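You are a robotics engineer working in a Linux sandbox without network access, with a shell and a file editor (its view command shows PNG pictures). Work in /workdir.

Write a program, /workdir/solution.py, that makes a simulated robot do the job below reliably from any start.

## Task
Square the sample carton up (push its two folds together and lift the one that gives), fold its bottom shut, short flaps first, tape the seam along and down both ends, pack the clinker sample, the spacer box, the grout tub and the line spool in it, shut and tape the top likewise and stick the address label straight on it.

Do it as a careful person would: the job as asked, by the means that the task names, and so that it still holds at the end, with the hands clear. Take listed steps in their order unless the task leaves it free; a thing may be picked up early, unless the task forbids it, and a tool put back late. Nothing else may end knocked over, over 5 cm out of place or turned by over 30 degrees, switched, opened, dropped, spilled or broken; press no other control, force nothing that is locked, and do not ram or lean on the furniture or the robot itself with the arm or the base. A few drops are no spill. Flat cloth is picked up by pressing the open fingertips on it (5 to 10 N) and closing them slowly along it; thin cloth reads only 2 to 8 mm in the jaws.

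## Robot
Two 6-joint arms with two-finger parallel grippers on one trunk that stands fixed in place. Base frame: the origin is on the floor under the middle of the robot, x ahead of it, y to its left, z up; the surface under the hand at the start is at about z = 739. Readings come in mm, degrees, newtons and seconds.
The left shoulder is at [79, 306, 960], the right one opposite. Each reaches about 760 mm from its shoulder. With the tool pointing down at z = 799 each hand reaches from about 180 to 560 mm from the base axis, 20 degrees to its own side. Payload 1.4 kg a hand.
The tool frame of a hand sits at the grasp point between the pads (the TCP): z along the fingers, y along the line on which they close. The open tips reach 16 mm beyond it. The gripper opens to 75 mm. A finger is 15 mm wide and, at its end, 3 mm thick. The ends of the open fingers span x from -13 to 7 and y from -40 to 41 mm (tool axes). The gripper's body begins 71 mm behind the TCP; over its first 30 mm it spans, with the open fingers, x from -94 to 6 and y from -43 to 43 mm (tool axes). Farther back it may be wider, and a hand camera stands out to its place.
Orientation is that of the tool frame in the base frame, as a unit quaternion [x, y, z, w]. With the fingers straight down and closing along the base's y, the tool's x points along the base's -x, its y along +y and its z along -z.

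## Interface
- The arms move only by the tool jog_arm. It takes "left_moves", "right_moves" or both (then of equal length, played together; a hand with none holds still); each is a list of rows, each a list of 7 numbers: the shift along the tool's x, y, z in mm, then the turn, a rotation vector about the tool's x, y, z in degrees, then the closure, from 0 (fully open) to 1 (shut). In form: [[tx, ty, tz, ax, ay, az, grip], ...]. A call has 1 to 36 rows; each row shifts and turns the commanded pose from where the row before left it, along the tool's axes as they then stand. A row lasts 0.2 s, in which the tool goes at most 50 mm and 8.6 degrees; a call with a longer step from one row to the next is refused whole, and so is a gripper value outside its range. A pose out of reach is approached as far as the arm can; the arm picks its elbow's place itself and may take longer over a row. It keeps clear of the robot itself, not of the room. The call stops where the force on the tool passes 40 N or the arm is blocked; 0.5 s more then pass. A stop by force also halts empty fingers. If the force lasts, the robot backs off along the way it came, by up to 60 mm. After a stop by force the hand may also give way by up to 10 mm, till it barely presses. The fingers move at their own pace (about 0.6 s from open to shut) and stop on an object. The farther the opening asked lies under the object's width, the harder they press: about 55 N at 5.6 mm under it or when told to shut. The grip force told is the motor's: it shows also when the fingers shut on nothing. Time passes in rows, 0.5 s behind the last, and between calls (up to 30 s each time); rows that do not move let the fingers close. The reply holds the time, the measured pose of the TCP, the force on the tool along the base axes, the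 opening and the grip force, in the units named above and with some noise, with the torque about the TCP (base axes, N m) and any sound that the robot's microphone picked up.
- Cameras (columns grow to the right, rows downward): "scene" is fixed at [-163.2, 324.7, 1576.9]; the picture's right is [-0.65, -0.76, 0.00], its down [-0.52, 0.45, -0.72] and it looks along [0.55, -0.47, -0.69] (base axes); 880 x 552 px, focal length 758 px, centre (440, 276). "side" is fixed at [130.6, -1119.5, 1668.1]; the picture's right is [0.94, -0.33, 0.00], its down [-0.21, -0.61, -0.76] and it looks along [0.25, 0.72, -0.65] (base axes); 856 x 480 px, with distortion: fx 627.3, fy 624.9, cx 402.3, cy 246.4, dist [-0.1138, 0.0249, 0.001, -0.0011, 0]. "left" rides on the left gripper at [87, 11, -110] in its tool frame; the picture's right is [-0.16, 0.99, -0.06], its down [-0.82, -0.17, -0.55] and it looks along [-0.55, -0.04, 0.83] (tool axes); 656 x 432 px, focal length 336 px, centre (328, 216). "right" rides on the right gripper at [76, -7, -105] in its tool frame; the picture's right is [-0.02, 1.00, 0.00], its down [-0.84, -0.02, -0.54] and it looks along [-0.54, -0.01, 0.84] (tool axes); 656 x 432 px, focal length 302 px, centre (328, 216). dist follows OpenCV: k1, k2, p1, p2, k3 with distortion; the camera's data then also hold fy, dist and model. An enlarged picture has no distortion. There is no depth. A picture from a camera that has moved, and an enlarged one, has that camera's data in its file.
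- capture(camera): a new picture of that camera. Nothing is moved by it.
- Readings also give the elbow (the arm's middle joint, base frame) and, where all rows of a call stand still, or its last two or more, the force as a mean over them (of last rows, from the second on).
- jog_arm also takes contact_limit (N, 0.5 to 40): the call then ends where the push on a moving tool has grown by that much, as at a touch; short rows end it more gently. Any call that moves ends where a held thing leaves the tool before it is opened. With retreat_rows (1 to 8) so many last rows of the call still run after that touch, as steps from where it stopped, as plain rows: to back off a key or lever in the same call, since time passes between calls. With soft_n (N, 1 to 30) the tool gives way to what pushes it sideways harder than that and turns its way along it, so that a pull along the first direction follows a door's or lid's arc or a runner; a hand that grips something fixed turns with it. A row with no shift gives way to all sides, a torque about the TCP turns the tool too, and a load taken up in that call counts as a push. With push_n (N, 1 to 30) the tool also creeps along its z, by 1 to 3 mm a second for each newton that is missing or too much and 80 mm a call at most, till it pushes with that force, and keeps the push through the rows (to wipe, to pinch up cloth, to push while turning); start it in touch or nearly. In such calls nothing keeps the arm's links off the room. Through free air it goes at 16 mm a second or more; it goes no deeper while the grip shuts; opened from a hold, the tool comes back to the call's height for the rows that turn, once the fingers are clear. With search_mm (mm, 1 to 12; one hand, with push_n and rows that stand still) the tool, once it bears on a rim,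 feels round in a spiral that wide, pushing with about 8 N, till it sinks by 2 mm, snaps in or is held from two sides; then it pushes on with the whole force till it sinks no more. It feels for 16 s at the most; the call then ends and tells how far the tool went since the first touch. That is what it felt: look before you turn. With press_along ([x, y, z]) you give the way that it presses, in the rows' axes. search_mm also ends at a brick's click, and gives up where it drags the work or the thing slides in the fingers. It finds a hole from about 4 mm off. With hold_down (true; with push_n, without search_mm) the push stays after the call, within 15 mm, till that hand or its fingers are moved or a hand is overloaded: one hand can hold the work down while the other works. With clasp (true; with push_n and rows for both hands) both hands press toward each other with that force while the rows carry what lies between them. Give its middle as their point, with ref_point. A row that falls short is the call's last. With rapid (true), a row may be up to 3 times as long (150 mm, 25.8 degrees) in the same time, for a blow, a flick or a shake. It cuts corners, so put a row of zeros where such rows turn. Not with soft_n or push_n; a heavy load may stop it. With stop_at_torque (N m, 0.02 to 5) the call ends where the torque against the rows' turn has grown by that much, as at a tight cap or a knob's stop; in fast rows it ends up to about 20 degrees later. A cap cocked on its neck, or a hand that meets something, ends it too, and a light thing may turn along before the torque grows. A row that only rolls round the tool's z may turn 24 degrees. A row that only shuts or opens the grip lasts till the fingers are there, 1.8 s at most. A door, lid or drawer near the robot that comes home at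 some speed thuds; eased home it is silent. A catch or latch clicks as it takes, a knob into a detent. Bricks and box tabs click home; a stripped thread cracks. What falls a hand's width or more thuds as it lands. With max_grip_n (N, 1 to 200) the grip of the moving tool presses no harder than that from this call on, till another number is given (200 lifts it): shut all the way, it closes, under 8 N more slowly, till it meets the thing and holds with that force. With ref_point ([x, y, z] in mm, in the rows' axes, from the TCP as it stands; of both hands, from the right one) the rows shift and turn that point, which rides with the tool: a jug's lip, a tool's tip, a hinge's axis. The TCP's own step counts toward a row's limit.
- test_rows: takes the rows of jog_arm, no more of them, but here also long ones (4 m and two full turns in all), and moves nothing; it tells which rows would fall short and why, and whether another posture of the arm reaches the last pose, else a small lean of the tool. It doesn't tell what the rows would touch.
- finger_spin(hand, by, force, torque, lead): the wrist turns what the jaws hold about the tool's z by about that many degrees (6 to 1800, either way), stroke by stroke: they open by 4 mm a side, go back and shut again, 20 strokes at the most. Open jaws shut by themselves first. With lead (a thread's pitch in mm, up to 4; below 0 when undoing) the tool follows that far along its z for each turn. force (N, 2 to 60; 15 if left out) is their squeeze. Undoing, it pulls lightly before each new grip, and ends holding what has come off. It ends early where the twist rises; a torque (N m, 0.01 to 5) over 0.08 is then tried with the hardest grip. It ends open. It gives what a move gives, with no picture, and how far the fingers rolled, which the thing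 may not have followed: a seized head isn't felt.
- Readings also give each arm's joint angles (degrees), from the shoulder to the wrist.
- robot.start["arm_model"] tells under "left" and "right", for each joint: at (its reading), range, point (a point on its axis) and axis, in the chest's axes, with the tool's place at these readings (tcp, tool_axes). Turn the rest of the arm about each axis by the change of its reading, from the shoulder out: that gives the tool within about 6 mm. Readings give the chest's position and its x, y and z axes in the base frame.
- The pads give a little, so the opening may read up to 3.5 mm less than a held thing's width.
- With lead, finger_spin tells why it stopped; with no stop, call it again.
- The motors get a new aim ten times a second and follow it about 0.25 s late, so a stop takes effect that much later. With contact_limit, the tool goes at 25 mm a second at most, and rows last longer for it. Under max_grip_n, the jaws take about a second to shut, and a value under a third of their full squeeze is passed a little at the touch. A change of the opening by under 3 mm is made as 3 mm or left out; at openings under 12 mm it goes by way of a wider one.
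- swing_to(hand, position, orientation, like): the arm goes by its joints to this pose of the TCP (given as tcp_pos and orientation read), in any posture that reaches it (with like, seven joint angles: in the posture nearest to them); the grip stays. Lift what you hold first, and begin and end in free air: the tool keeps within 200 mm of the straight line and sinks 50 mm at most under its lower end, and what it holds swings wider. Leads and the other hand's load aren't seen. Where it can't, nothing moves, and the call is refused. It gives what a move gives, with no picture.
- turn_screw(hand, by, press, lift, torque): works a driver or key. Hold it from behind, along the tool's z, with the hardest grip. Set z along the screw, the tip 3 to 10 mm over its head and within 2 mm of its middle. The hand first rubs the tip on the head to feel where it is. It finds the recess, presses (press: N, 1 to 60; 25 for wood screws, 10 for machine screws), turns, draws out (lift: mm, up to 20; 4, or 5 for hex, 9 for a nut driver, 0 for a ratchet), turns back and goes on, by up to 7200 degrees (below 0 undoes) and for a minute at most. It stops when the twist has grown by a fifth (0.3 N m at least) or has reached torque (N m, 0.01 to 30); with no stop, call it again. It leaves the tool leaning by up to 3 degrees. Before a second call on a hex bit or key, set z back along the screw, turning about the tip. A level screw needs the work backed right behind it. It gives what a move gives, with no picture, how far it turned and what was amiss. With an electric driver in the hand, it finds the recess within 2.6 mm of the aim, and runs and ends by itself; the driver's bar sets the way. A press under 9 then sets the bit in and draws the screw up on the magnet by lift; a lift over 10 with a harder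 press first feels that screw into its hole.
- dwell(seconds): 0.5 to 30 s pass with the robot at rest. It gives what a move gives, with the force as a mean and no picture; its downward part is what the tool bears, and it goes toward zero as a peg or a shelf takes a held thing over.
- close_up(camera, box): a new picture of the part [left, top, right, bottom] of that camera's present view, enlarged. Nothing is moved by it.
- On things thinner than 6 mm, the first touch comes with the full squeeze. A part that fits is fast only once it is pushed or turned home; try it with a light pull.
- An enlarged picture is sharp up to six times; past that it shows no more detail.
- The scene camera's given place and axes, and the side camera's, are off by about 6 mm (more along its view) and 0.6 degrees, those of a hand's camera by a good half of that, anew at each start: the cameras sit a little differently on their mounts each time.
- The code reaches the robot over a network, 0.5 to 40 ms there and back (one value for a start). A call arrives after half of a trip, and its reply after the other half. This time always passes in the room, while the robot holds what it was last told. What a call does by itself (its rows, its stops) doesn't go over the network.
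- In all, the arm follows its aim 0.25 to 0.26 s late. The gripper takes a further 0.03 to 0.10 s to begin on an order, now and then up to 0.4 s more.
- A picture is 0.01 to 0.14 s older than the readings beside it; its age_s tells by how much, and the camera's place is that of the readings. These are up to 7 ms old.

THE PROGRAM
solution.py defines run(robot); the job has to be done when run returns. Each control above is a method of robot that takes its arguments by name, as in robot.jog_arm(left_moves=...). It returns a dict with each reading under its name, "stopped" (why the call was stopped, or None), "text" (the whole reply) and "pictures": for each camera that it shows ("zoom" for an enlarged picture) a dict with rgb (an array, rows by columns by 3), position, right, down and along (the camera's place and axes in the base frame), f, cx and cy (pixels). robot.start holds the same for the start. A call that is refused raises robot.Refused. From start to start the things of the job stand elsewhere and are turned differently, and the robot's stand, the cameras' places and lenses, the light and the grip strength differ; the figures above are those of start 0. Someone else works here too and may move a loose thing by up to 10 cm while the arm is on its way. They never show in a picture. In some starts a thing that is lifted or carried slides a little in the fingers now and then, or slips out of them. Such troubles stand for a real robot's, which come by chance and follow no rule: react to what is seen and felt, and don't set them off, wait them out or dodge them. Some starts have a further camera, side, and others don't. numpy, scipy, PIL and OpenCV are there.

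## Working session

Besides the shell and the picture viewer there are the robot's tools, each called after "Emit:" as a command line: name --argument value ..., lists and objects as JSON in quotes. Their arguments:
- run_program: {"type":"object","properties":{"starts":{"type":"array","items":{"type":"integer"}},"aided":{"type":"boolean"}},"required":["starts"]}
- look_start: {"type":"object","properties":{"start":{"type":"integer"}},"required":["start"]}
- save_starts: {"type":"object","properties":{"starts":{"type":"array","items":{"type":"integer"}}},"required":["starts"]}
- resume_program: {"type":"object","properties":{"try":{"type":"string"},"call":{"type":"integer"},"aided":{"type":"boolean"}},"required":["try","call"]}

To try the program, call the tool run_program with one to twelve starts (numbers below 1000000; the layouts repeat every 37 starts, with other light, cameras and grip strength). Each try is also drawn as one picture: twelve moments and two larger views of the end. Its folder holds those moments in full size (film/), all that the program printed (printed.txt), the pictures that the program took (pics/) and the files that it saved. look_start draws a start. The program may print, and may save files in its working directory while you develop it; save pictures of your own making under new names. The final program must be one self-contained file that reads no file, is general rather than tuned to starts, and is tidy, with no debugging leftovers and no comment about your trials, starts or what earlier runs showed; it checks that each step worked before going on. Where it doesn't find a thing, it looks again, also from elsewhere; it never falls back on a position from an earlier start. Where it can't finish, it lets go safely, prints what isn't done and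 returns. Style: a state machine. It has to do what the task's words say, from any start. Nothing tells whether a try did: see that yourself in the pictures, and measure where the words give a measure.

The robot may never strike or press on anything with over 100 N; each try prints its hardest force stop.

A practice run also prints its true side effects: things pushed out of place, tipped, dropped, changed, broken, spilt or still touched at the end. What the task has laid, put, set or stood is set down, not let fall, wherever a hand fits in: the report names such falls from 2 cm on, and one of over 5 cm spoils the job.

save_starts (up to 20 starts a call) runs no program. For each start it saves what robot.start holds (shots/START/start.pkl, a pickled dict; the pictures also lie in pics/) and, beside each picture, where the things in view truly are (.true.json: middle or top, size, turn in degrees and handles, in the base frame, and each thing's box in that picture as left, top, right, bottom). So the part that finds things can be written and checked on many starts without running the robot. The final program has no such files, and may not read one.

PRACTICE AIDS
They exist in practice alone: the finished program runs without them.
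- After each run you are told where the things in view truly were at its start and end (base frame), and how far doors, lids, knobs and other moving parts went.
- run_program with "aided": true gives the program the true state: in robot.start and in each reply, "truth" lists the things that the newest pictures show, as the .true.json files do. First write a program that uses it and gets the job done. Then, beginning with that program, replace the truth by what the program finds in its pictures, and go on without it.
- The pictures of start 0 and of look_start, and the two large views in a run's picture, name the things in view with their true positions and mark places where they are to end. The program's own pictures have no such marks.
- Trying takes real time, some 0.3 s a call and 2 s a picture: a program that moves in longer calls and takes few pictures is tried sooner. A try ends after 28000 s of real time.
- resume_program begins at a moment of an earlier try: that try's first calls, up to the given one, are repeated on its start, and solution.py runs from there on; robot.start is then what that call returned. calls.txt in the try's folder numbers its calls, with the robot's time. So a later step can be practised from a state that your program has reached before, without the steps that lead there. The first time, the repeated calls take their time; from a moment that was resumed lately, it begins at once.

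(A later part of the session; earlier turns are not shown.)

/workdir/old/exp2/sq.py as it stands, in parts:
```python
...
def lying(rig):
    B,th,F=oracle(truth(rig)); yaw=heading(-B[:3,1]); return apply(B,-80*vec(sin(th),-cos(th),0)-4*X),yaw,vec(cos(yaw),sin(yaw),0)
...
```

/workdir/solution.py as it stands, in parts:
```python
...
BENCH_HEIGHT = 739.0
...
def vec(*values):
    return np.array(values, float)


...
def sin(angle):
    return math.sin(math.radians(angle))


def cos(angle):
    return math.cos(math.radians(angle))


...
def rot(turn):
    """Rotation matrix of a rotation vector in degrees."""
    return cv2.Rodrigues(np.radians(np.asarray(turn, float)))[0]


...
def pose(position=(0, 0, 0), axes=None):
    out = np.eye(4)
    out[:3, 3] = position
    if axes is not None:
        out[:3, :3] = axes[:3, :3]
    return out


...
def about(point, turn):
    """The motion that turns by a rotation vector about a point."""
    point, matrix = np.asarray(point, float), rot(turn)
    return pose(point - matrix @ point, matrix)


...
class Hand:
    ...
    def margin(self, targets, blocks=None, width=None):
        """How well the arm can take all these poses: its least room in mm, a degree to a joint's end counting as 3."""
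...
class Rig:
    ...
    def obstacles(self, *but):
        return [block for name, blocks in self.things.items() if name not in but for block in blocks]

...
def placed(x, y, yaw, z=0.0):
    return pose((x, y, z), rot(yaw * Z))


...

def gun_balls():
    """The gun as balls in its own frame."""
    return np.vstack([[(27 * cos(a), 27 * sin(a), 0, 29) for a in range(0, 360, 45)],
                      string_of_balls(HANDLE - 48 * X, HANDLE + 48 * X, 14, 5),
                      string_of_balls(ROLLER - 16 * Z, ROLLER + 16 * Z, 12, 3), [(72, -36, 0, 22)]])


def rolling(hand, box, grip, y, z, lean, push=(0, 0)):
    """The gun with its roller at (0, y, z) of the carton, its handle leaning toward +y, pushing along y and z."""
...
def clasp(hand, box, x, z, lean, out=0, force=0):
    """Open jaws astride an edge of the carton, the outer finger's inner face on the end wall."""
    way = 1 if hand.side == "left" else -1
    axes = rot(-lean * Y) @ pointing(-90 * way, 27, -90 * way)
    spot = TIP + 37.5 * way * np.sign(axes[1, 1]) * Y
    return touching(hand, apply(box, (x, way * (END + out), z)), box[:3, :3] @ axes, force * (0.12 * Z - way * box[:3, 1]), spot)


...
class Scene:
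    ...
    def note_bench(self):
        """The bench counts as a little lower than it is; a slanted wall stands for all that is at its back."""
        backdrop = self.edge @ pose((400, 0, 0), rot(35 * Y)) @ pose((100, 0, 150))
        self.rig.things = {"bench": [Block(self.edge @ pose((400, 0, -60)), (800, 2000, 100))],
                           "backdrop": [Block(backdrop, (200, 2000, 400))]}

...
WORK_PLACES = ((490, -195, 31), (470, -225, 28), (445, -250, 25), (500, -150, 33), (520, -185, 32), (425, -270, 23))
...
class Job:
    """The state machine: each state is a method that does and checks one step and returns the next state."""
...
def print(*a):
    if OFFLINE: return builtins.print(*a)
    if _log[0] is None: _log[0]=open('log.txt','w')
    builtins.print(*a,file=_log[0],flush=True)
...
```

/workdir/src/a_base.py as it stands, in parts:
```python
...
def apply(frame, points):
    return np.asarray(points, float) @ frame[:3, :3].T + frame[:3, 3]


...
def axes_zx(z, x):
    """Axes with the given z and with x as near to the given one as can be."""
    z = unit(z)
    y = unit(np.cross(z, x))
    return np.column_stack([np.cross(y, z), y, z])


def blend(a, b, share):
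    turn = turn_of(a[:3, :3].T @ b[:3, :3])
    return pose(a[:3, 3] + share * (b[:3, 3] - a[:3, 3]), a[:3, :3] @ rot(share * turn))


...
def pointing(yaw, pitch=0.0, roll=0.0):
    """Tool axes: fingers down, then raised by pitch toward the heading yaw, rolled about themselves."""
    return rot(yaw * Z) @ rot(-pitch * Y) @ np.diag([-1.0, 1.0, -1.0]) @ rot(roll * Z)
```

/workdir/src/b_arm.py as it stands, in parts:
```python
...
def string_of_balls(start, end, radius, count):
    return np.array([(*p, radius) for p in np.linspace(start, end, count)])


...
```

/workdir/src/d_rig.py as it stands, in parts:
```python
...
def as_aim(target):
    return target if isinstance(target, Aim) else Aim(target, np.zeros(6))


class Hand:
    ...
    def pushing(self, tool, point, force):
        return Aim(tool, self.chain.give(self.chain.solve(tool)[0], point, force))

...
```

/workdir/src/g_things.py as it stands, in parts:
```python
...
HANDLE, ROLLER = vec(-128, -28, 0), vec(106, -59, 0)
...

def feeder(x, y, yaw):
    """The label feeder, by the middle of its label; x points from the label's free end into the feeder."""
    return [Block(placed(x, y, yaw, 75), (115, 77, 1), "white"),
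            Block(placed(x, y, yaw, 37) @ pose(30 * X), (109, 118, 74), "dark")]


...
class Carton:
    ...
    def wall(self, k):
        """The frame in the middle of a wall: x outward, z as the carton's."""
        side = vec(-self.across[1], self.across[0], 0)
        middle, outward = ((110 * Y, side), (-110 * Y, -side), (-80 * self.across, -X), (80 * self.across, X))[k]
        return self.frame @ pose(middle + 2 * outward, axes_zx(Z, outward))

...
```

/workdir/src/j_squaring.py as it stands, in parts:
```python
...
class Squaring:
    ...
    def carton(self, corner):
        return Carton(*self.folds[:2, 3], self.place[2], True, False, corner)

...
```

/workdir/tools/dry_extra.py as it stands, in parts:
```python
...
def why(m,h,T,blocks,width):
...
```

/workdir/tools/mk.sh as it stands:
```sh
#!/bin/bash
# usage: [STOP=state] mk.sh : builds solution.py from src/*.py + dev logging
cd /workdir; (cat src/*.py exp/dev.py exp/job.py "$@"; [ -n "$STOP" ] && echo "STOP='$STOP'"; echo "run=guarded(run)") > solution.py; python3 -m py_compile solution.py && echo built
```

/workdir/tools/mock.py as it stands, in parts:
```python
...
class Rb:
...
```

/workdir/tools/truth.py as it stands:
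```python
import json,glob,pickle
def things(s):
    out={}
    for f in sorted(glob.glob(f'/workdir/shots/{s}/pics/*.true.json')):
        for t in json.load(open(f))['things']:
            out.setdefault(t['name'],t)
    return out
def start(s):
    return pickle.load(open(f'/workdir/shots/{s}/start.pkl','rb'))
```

```bash
cd /workdir && cat old/exp2/e25.py old/exp2/e26.py old/exp2/e27.py; for r in 053 054 055; do echo "== $r"; cat runs/${r}_*/log.txt | cut -c1-170; done; cat src/c_view.py
```

```text
def run(robot):
    rig=Rig(robot); R=rig.right; L=rig.left
    B=box((443,-223,818),7,-90)
    rig.blocks={'t':Block(pose((600,0,700)),(900,2000,160)),'b':Block(B@pose(-38*Z),(168,228,185)),'f':Block(pose((555,102,772)),(140,120,75))}
    def rep(t,n=None):
        snap(rig,'right',n); l=truth(rig).get('address label',{}); print(rig.robot._n+CALL0-1,t,I(apply(L.read,CT)),I(L.force),round(L.width,1),[l.get(k) for k in ('centre','yaw','tilt','foot_top_z')])
    look(rig,R,vec(400,-110,960),(500,104,850),None)
    F=pose((537,105,810),rot(-5.5*Z))
    def t(x,z,P): return tipat(apply(F,(x,0,z)),F[:3,:3]@pointing(0,P,-90),CT)
    P=max(p for p in range(30,90,2) if L.chain.solve(t(-75,0,p))[1]>4); print(P)
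    rig.travel(L,t(-75,12,P),.65); rig.go(left=t(-44,0,P),step=8,hold=2); rep('at','a')
    rig.go(lg=1,hold=2); rep('pinch')
    rig.go(left=[t(-42,15,P),t(-35,40,P)],step=6,hold=1); rep('peel','b')
    rig.go(left=[t(-20,70,P),t(-10,100,P)],step=6,hold=1); rep('peel','c')
    rig.go(left=[t(-10,150,P),t(-10,150,85)],step=8,hold=1); rep('up','d'); snap(rig,'left','e')
def run(robot):
    rig=Rig(robot); R=rig.right; L=rig.left
    B=box((443,-223,818),7,-90)
    rig.blocks={'t':Block(pose((600,0,700)),(900,2000,160)),'b':Block(B@pose(-38*Z),(168,228,185)),'f':Block(pose((555,102,772)),(140,120,75))}
    def rep(t,n=None):
        snap(rig,'scene'); l=truth(rig).get('address label',{}); print(rig.robot._n+CALL0-1,t,I(apply(L.read,CT)),I(L.force),round(L.width,1),[l.get(k) for k in ('centre','yaw','tilt','foot_top_z')],truth(rig).get('sample carton',{}).get('centre'))
        if n: zoom(rig,'scene',(440,-200,910),n,70)
    rig.travel(R,pose((330,-480,900),pointing(-30,0,0)),1)
    F=pose((443,-215,902),rot(-83*Z))
    def t(x,z,P=66,f=0): p=apply(F,(x,0,z)); return L.chain.pressing(tipat(p,F[:3,:3]@pointing(0,P,-90),CT),p,-f*Z)
    rig.travel(L,t(-44,90)); rep('above','a')
    for z in (50,25,8,0): rig.go(left=t(-44+z*z/220,z),step=6,hold=2); rep(z,f'b{50-z:02d}')
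    rig.go(lg=.8,left=t(-44,6),hold=2); rep('open','c')
    rig.go(left=t(-75,6),step=6,hold=2); rep('back','d')
    rig.go(left=t(-100,40),step=10,hold=2); rep('away','e')
def run(robot):
    rig=Rig(robot); R=rig.right; L=rig.left
    B=box((443,-223,818),7,-90)
    rig.blocks={'t':Block(pose((600,0,700)),(900,2000,160)),'b':Block(B@pose(-38*Z),(168,228,185)),'f':Block(pose((555,102,772)),(140,120,75))}
    def rep(t,n=None):
        snap(rig,'scene'); l=truth(rig).get('address label',{}); print(rig.robot._n+CALL0-1,t,I(apply(L.read,CT)),I(L.force),round(L.width,1),[l.get(k) for k in ('centre','yaw','tilt','foot_top_z')],truth(rig).get('sample carton',{}).get('centre'))
        if n: zoom(rig,'scene',(440,-200,910),n,70)
    F=pose((443,-215,902),rot(-83*Z))
    def t(x,z,P=66,f=0): p=apply(F,(x,0,z)); return L.chain.pressing(tipat(p,F[:3,:3]@pointing(0,P,-90),CT),p,-f*Z)
    def r(x,y,z,f=0): p=apply(F,(x,y,z)); return R.chain.pressing(tipat(p,pointing(60,25,-37+90),CT),p,-f*Z)
    rig.travel(R,r(20,0,25),1); rig.go(right=[r(20,0,0),r(20,0,0,12)],step=8,hold=2); rep('press')
    rig.go(lg=.8,left=t(-44,0),hold=2); rep('open')
    for x in (-65,-90,-115): rig.go(left=t(x,0),step=6,hold=2); rep(x)
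    rig.go(left=t(-150,40),step=10,hold=2); rep('away'); snap(rig,'left','a')
    rig.go(right=[r(50,0,0,8),r(-52,0,0,8),r(-52,0,30),r(40,0,60)],step=12,hold=2); rep('wiped'); snap(rig,'left','b'); snap(rig,'right','c')
== 053
look 22
70
395 at (493 107 815) (-1 0 1) 26.2 [[537.0, 105.0, 810.0], -96.0, 0, [809.0, 811.0]]
398 pinch (493 106 816) (-1 1 1) 0.2 [[538.0, 105.0, 816.0], -96.0, 0, [810.0, 823.0]]
401 peel (501 107 849) (0 -1 0) 0.2 [[541.0, 105.0, 833.0], -96.0, 26, [810.0, 856.0]]
404 peel (526 104 908) (0 0 0) 0.2 [[562.0, 102.0, 885.0], -96.0, 34, [855.0, 915.0]]
407 up (528 104 963) (0 1 0) 0.2 [[570.0, 104.0, 952.0], -96.0, 21, [935.0, 969.0]]
== 054
413 above (438 -172 996) (-4 2 -1) 0.2 [[445.0, -211.0, 965.0], -173.0, 38, [932.0, 999.0]] [443.0, -221.0, 900.0]
418 50 (439 -184 957) (0 0 0) 0.2 [[447.0, -226.0, 931.0], -174.0, 31, [902.0, 959.0]] [443.0, -221.0, 900.0]
422 25 (436 -178 932) (1 -1 0) 0.2 [[442.0, -226.0, 918.0], -174.0, 16, [902.0, 935.0]] [443.0, -221.0, 900.0]
426 8 (437 -176 918) (0 0 1) 0.2 [[442.0, -225.0, 911.0], -174.0, 3, [902.0, 921.0]] [443.0, -221.0, 900.0]
430 0 (437 -176 916) (0 0 2) 0.2 [[442.0, -225.0, 911.0], -174.0, 3, [902.0, 919.0]] [443.0, -221.0, 900.0]
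434 open (437 -175 914) (0 0 0) 15.1 [[442.0, -223.0, 905.0], -174.0, 0, [902.0, 909.0]] [442.0, -220.0, 900.0]
438 back (434 -147 914) (2 -1 0) 15.1 [[439.0, -195.0, 905.0], -173.0, 0, [902.0, 909.0]] [440.0, -192.0, 900.0]
442 away (431 -119 938) (1 -2 0) 15.1 [[438.0, -160.0, 919.0], -170.0, 0, [902.0, 936.0]] [437.0, -147.0, 900.0]
== 055
435 press (437 -176 916) (2 -1 1) 0.2 [[442.0, -225.0, 911.0], -174.0, 3, [902.0, 919.0]] [442.0, -221.0, 901.0]
438 open (438 -176 915) (0 -1 0) 15.1 [[443.0, -224.0, 906.0], -174.0, 0, [902.0, 910.0]] [443.0, -221.0, 900.0]
441 -65 (436 -160 914) (2 -2 1) 15.1 [[443.0, -224.0, 903.0], -174.0, 0, [902.0, 904.0]] [443.0, -221.0, 900.0]
444 -90 (433 -134 913) (2 -2 1) 15.1 [[443.0, -224.0, 903.0], -174.0, 0, [902.0, 904.0]] [443.0, -221.0, 900.0]
447 -115 (429 -104 902) (2 -1 -1) 15.1 [[443.0, -223.0, 903.0], -174.0, 0, [902.0, 904.0]] [443.0, -221.0, 900.0]
450 away (426 -70 941) (0 -1 0) 15.1 [[443.0, -223.0, 903.0], -174.0, 0, [902.0, 904.0]] [443.0, -221.0, 900.0]
454 wiped (426 -70 941) (0 -1 -1) 15.1 [[435.0, -165.0, 903.0], -174.0, 0, [902.0, 904.0]] [436.0, -162.0, 900.0]


# ---------------------------------------------------------------- pictures

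def camera_pose(picture):
    axes = np.column_stack([picture["right"], picture["down"], picture["along"]])
    return pose(picture["position"], Rotation.from_matrix(axes).as_matrix())


class View:
    """A picture without distortion, with its camera's pose as told and as it truly is."""

    def __init__(self, camera, picture, frame, arms):
        self.camera, self.told = camera, camera_pose(picture)
        self.rgb, self.f, self.centre = np.asarray(picture["rgb"]), picture["f"], vec(picture["cx"], picture["cy"]) - 0.5
        if picture.get("dist") is not None:
            lens, plain = (np.array([[self.f, 0, self.centre[0]], [0, fy, self.centre[1]], [0, 0, 1]])
                           for fy in (picture.get("fy", self.f), self.f))
            self.rgb = cv2.undistort(self.rgb, lens, np.array(picture["dist"], float), None, plain)
        self.place(frame, arms)

    def project(self, points):
        local = (points - self.frame[:3, 3]) @ self.frame[:3, :3]
        depth = local[..., 2:]
        return np.where(depth > 20, self.centre + self.f * local[..., :2] / np.maximum(depth, 20), -1000.0)

    def place(self, frame, arms):
        """Set the true pose and find the pixels that no arm covers."""
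        self.frame = frame
        covered = np.zeros(self.rgb.shape[:2], np.uint8)
        ring = np.array([(cos(a), sin(a), 0) for a in range(0, 360, 30)])
        for part in arms:
            for *centre, radius in carried(inverse(self.frame), part):
                if norm(centre) > radius + 25 and centre[2] > 0:
                    rim = centre + (radius + 9) * ring @ axes_zx(centre, X + 0.1 * Y).T
                    pixels = self.centre + self.f * rim[:, :2] / np.maximum(rim[:, 2:], 3)
                    cv2.fillConvexPoly(covered, cv2.convexHull(pixels.astype(np.int32)), 1)
        covered[:3] = covered[-3:] = covered[:, :3] = covered[:, -3:] = 1
        self.open = 1 - covered

    def shows(self, points):
        return sample(self.open, self.project(points), cv2.INTER_NEAREST) > 0

    def colours(self, points):
        return sample(self.rgb, self.project(points))

    def scale(self, points):
        """Millimetres that a pixel covers at these points."""
        return np.maximum((points - self.frame[:3, 3]) @ self.frame[:3, 2], 20) / self.f


def sample(image, pixels, how=cv2.INTER_LINEAR):
    grid = np.asarray(pixels, np.float32).reshape(len(pixels), -1, 2)
    return cv2.remap(image, grid, None, how, borderMode=cv2.BORDER_REPLICATE).reshape(pixels.shape[:-1] + image.shape[2:])


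def bench_grid(height, pitch):
    """Points over the whole bench at one height; rows run along x, columns along y."""
    x, y = np.meshgrid(np.arange(170, 800, pitch), np.arange(-900, 460, pitch), indexing="ij")
    return np.dstack([x, y, np.full(x.shape, float(height))])
```

```bash
cd /workdir && cat > tmp/s2.py <<'E'
import sys; sys.path[:0]=['/workdir/tools','/workdir']
from mock import *
from solution import *
OUT=[]; exec(open('/workdir/tools/dry_extra.py').read().split('def choose')[0])
r=Rb(2); job=Job(r); rig=job.rig
for h in rig.hands: h.chain.base=about(h.chain.foot-739*Z,-1*Y)@pose(-BENCH_HEIGHT*Z)
job.scene.edge=placed(250,-200,0); job.scene.note_bench()
def path(h,W,z,q0,q1,drift,turn,inw=27):
    P=[]; E=vec(84,0,-130.5)
    for a in range(0,91,10):
        p=E+rot(a*Y)@(vec(-66,0,z)-E); x=-66+(66+z+drift)*a/90
        B=placed(W[0],W[1],W[2]+turn*a/90,130.5)
        P.append(clasp(h,B,x,p[2],max(q0-a,q1)))
    B0=placed(*W,130.5)
    return [clasp(h,B0,-66-30*sin(q0),z+30*cos(q0),q0,20)]+P+[clasp(h,B,x,p[2]+45,q1,20)]
for W in WORK_PLACES:
  for z,drift in ((10,0),(34,0),(34,40),(34,80)):
    s='%s z%d d%d'%(W,z,drift)
    for h in rig.hands:
        O=[(q0,q1) for q0 in ((50,65,80) if z<20 else (5,20,35,50,65,80)) for q1 in ((0,10,20,30,42) if z<20 else (-15,0,10,20,30,42)) if q1<=q0]
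        sc=[h.margin(path(h,W,z,*o,drift,0),rig.obstacles('backdrop'),75) for o in O]; i=np.argmax(sc)
        s+=' | %s %d %s'%(O[i],sc[i],why(sc[i],h,path(h,W,z,*O[i],drift,0),rig.obstacles('backdrop'),75))
    print(s)
E
python3 tmp/s2.py
```

```text
(490, -195, 31) z10 d0 | (50, 0) 31 l#0/12:cam-trunk | (50, 42) 60 r#11/12:j3
(490, -195, 31) z34 d0 | (35, 30) 78 l#5/12:far | (50, 42) 54 r#11/12:j3
(490, -195, 31) z34 d40 | (35, 30) 77 l#6/12:far | (35, 30) -103 r#11/12:far
(490, -195, 31) z34 d80 | (35, 30) 73 l#6/12:far | (35, 30) -101 r#11/12:far
(470, -225, 28) z10 d0 | (50, 10) 22 l#0/12:cam-trunk | (50, 42) 65 r#11/12:j3
(470, -225, 28) z34 d0 | (35, 30) 59 l#5/12:far | (50, 42) 58 r#5/12:j3
(470, -225, 28) z34 d40 | (35, 30) 57 l#6/12:far | (50, 42) 54 r#11/12:j3
(470, -225, 28) z34 d80 | (35, 30) 51 l#6/12:far | (20, -15) -101 r#11/12:far
(445, -250, 25) z10 d0 | (50, 10) 8 l#1/12:cam-trunk | (50, 42) 69 r#5/12:j3
(445, -250, 25) z34 d0 | (35, 30) 38 l#0/12:cam-trunk | (50, 42) 59 r#5/12:j3
(445, -250, 25) z34 d40 | (35, 30) 38 l#0/12:cam-trunk | (50, 42) 63 r#5/12:j3
(445, -250, 25) z34 d80 | (35, 30) 38 l#6/12:far | (50, 42) 52 r#11/12:far
(500, -150, 33) z10 d0 | (50, 0) 37 l#0/12:cam-trunk | (50, 42) 69 r#11/12:j3
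(500, -150, 33) z34 d0 | (20, 20) 105 l#6/12:far | (50, 42) 57 r#11/12:far
(500, -150, 33) z34 d40 | (20, 20) 99 l#6/12:far | (20, -15) -105 r#11/12:far
(500, -150, 33) z34 d80 | (35, 30) 96 l#1/12:cam-trunk | (35, 30) -102 r#11/12:far
(520, -185, 32) z10 d0 | (50, 20) 52 l#0/12:cam-trunk | (50, 42) 34 r#11/12:far
(520, -185, 32) z34 d0 | (50, 42) 69 l#0/12:cam-trunk | (35, 30) -100 r#11/12:far
(520, -185, 32) z34 d40 | (50, 42) 69 l#0/12:cam-trunk | (35, 30) -102 r#11/12:far
(520, -185, 32) z34 d80 | (50, 42) 69 l#0/12:cam-trunk | (35, -15) -105 r#11/12:far
(425, -270, 23) z10 d0 | (50, 20) 0 l#1/12:cam-trunk | (50, 42) 64 r#5/12:j3
(425, -270, 23) z34 d0 | (35, 30) 17 l#0/12:cam-trunk | (50, 42) 53 r#0/12:j3
(425, -270, 23) z34 d40 | (35, 30) 17 l#0/12:cam-trunk | (50, 42) 53 r#0/12:j3
(425, -270, 23) z34 d80 | (35, 30) 17 l#0/12:cam-trunk | (50, 42) 53 r#0/12:j3
```

```bash
cd /workdir && python3 - <<'E'
s=open('tmp/s2.py').read()
s=s.replace("x=-66+(66+z+drift)*a/90","x=p[0]-np.interp(a,(0,20,40,70,90),(0,drift*.47,drift,drift,210))").replace("((10,0),(34,0),(34,40),(34,80))","((10,125),(34,145))")
s=s.replace("i=np.argmax(sc)","i=np.argmax([min(m,20)*10+o[0]-o[1] for m,o in zip(sc,O)])")
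exec(s)
E
```

```text
(490, -195, 31) z10 d125 | (50, 10) 31 l#0/12:cam-trunk | (80, 42) 22 r#0/12:j4
(490, -195, 31) z34 d145 | (50, 10) 28 l#8/12:far | (80, 42) 22 r#0/12:j4
(470, -225, 28) z10 d125 | (50, 20) 22 l#0/12:cam-trunk | (80, 42) 22 r#1/12:j4
(470, -225, 28) z34 d145 | (50, 20) 39 l#7/12:far | (80, 42) 22 r#1/12:j4
(445, -250, 25) z10 d125 | (50, 20) 8 l#1/12:cam-trunk | (65, 30) 24 r#11/12:j3
(445, -250, 25) z34 d145 | (50, 20) 23 l#0/12:cam-trunk | (65, 42) 45 r#5/12:j3
(500, -150, 33) z10 d125 | (80, 0) 20 l#0/12:cam-trunk | (80, 42) 25 r#0/12:j4
(500, -150, 33) z34 d145 | (80, -15) 20 l#0/12:cam-trunk | (80, 42) 25 r#0/12:j4
(520, -185, 32) z10 d125 | (80, 20) 40 l#0/12:j4 | (80, 42) 22 r#0/12:j4
(520, -185, 32) z34 d145 | (80, 20) 29 l#8/12:far | (35, -15) -100 r#11/12:far
(425, -270, 23) z10 d125 | (50, 20) 0 l#1/12:cam-trunk | (65, 30) 29 r#11/12:j3
(425, -270, 23) z34 d145 | (35, 30) 17 l#0/12:cam-trunk | (65, 42) 38 r#5/12:j3
```

```bash
cd /workdir && cat > src/h_poses.py <<'E'


# ---------------------------------------------------------------- ways of the hands

TIP = vec(-3, 0, 16)
TOP, END = 54.5, 114.0


def touching(hand, point, axes, force=(0, 0, 0), spot=TIP):
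    """The aim that puts a spot of the hand on a point and exerts a force there."""
    tool = pose(point - axes[:3, :3] @ spot, axes)
    return hand.pushing(tool, point, np.asarray(force, float)) if any(force) else as_aim(tool)


def on(hand, frame, point, axes, down=0.0, spot=TIP):
    """The same with the point and the axes given in a frame, pressing downward."""
    return touching(hand, apply(frame, point), frame[:3, :3] @ axes, -down * Z, spot)


def on_flap(box, across, y, aside, roll, droop=0, out=0):
    """The tool's pose on the back flap while that is in line with its wall."""
    return box @ pose(80 * across + vec(2, y, 110 + out), rot(droop * Y) @ pointing(-90, aside, roll))


def raising(lying, upright, y, aside, roll, droop, lean):
    """The way of a hand that takes a lying carton by its upper flap, rolls it upright and leaves it.

    The fingers start drooping against the flap and end leaning outward; the flap bends to suit.
    """
    first, last = (on_flap(carton.frame, carton.across, y, aside, roll, -lean) for carton in (lying, upright))
    path = [on_flap(lying.frame, lying.across, y, aside, roll, droop, 50 - droop / 2)]
    for angle in range(0, 91, 10):
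        frame = blend(lying.frame, upright.frame, angle / 90)
        tool = on_flap(frame, lying.across, y, aside, roll, max(0, droop - angle) + min(0, 90 - angle - lean))
        height = first[2, 3] * cos(angle) + last[2, 3] * sin(angle) + 4 * (0 < angle < 90)
        path.append(pose((*blend(first, last, angle / 90)[:2, 3], height), tool))
    return path + [on_flap(upright.frame, upright.across, y, aside, roll, -lean - 8, 52)]


def tipping(hand, box, height, first, last):
    """A hand's legs in rolling the carton over its far edge: the outer finger presses on an end wall, near its front."""
    def at(angle, force=0, out=0, back=0):
        lean, edge = max(first - angle, last), vec(84, 0, -130.5)
        slide = np.interp(angle, (0, 40, 70, 90), (0, 117 + 0.8 * height, 117 + 0.8 * height, 210))
        point = apply(about(edge, angle * Y), (-66, hand.way * (END + out), height)) - slide * X + back * rot(-lean * Y)[:, 2]
        axes = rot(-lean * Y) @ pointing(-90 * hand.way, 27, -90 * hand.way)
        return touching(hand, apply(box, point), box[:3, :3] @ axes, force * (0.1 * Z - hand.way * box[:3, 1]),
                        TIP + 37.5 * hand.way * np.sign(axes[1, 1]) * Y)

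    return {"reach": [at(0, 0, 25, 30), at(0, 0, 12)], "clasp": [at(0), at(0, 6)],
            "roll": [at(angle, 6) for angle in range(10, 91, 10)], "leave": [at(90), at(90, 0, 15), at(90, 0, 25, 45)]}


def short_fold(hand, box, way, start, pitch):
    """The legs of folding a short flap (way: 1 left, -1 right): pinched at first, then pressed by the outer finger."""
    def at(angle, tilt, down=0, width=60, reach=52):
        point = apply(pose((0, 112 * way, 46.5), rot(angle * way * X)), (-3, 2 * way * (width > 0), reach))
        return on(hand, box, point, rot(tilt * way * X) @ pointing(0, pitch), down, TIP + way * width / 2 * Y)

    return {"reach": [at(start, start, 0, 0, 110), at(start, start, 0, 0)],
            "fold": [at(angle, angle, 3, 0) for angle in np.linspace(start, 55, 5)[1:]],
            "open": [at(60, 50, 4)],
            "press": [at(70, 30, 5), at(85, 0, 6), at(100, 0, 6), at(113, 0, 6)],
            "leave": [at(90, 0), at(66, 0), at(30, 0, reach=115)]}


def long_fold(hand, box, way, start, pitch):
    """The legs of folding a long flap (way: 1 back, -1 front), pinched at its left corner."""
    def at(angle, down=0, out=0):
        axes = pointing(-90, pitch)
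        return on(hand, box @ pose((80 * way, 0, 50.5), rot(-angle * way * Y)), vec(2 * way, 76, 53) - out * axes[:, 2], axes, down)

    angles = np.linspace(start, 76, 8)
    return {"reach": [at(start, 0, 62), at(start)], "begin": [at(angle, 4) for angle in angles[:4]],
            "fold": [at(angle, 5) for angle in angles[4:]], "leave": [at(76), at(76, 0, 64)]}


def ironing(hand, box, lean):
    """The legs of keeping both short flaps down with the fingers' slanted backs."""
    def at(y, height, down=0):
        axes = rot(-max(lean, lean - 11 + 0.16 * height - 0.17 * y) * Y) @ pointing(90, 33, 180)
        return on(hand, box, (-8, y, 50.5 + height), axes, down, vec(-53, 0, -22))

    return {"reach": [at(-50, 115), at(0, 25), at(0, -5, 5)], "leave": [at(0, 20), at(-50, 60), at(-90, 110)]}


def keeping(hand, box, lean):
    """The legs of keeping the long flaps down at their right ends: first the back one, then both with a finger on each."""
    def at(x, height, down=0):
        return on(hand, box, (x, -72, TOP + height), rot(-(lean + 0.3 * max(0, height - 20)) * Y) @ pointing(90, -5, 180), down)

    return {"reach": [at(22, 45), at(22, 15), at(22, 15, 5)], "back": [at(22, 0, 12)], "lift": [at(22, 6), at(22, 42)],
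            "spread": [at(0, 42)], "both": [at(0, 16), at(0, 14, 11)], "shut": [at(0, 0, 18)], "leave": [at(0, 0), at(0, 42)]}


def forking(hand, box, pitch):
    """The legs of holding both long flaps shut from the left."""
    def at(y, height, down=0):
        return on(hand, box, (0, y, TOP + height), pointing(-90, pitch + (y - 60) / 4), down, TIP + 10 * X)

    return {"reach": [at(130, 45), at(60, 25)], "press": [at(60, 0, down) for down in (3, 11, 19)],
            "leave": [at(60, 0), at(66, 15), at(130, 45)]}


def pressing(hand, box, spot, axes, force):
    """The legs of pressing the shut fingers on a spot of the carton's top."""
    def at(height, down=0):
        return on(hand, box, (*spot, TOP + height), axes, down, TIP - np.clip(100 * axes[2], (-10, -3, 0), (10, 3, 0)))

    return {"reach": [at(30), at(8)], "press": [at(0, down) for down in np.linspace(0, force, 4)], "leave": [at(0), at(30)]}


def taping(hand, box, grip):
    """The legs of rolling the gun up the right wall, along the seam and down the left wall, and of tipping its blade in."""
    def at(y, z, facing, lean, force=0, off=0):
        normal = vec(0, sin(facing), cos(facing))
        gun = box @ pose(vec(0, y, z) + (12 + off) * normal, rot(-lean * X) @ axes_zx(-X, -Z)) @ pose(-ROLLER)
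        return hand.pushing(gun @ grip, apply(gun, ROLLER), -force * box[:3, :3] @ normal)

    return {"reach": [at(-END, 90, -90, -25, off=60), at(-END, 0, -90, -30, off=12)],
            "stick": [at(-END, 0, -90, -30), at(-END, 0, -90, -30, 5.5)],
            "climb": [at(-END, 30, -90, -30, 5), at(-END, TOP, -90, -30, 2)],
            "begin": [*(at(-END, TOP, facing, 6 + 0.4 * facing, 2) for facing in (-60, -30, 0)),
                      at(-100, TOP, 0, 6, 6), at(-20, TOP, 0, 0, 6)],
            "end": [at(60, TOP, 0, 40, 6), at(106, TOP, 0, 59, 4), *(at(END, TOP, facing, 59, 2) for facing in (0, 30, 60, 90)),
                    at(END, 35, 90, 59, 4), at(END, -26, 90, 59, 4)],
            "cut": [at(END, -26, 90, lean, 4, (47 - lean) / 2) for lean in (46, 40, 34, 28)],
            "leave": [at(END, -26, 90, 44), at(END, -20, 90, 44, off=30), at(END, 110, 90, 30, off=30), at(-60, TOP, 0, 0, off=50)]}


def peeling(hand, place, pitch):
    """The legs of taking the label by its free end and peeling it off the feeder."""
    def at(x, z):
        return on(hand, placed(*place, 75), (x, 0, z), pointing(0, pitch, -90))

    return {"reach": [at(-95, 22), at(-70, 8), at(-44, 0)], "peel": [at(-42, 15), at(-35, 40), at(-20, 70), at(-10, 100), at(-10, 140)]}


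def laying(hand, box, pitch):
    """The legs of laying the label along the seam, far end first, and of drawing the fingers out from under it."""
    def at(y, height):
        return on(hand, box, (0, y, TOP + height), pointing(-90, pitch, -90))

    return {"reach": [at(44, 100)], "lay": [at(44 - height ** 2 / 220, height) for height in (55, 40, 25, 12, 5)],
            "open": [at(44, 9)], "leave": [at(100, 9), at(150, 45)]}
E
python3 - <<'E'
import re
p='src/g_things.py'; s=open(p).read()
s=s.replace('''def feeder(x, y, yaw):''','''def gun_balls():
    """The gun as balls in its own frame."""
    return np.vstack([[(27 * cos(a), 27 * sin(a), 0, 29) for a in range(0, 360, 45)],
                      string_of_balls(HANDLE - 48 * X, HANDLE + 48 * X, 14, 5),
                      string_of_balls(ROLLER - 16 * Z, ROLLER + 16 * Z, 12, 3), [(72, -36, 0, 22)]])


def feeder(x, y, yaw):''')
open(p,'w').write(s)
E
grep -n "working_grip\|whole(" src/*.py | cut -c1-140
```

```text
src/j_porter.py:21:        grips = [working_grip(0), *(pose((x, HANDLE[1], -1), pointing(0, tilt)) for x, tilt in ((-92, 30), (-86, 45), (-1
src/j_squaring.py:87:                self.space = np.vstack([self.space, *(hand.body_at(aim, 0) for aim in whole(self.legs(hand)))])
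src/j_squaring.py:111:        return min(hand.margin(whole(legs), blocks, 0), block_clearance(body[body[:, 3] > 8], self.carton(85).blocks()
src/k_job.py:121:            legs[hand] = choose(ways, lambda way: hand.margin(whole(way), self.rig.obstacles("backdrop", CARTON), 0), "draw
```

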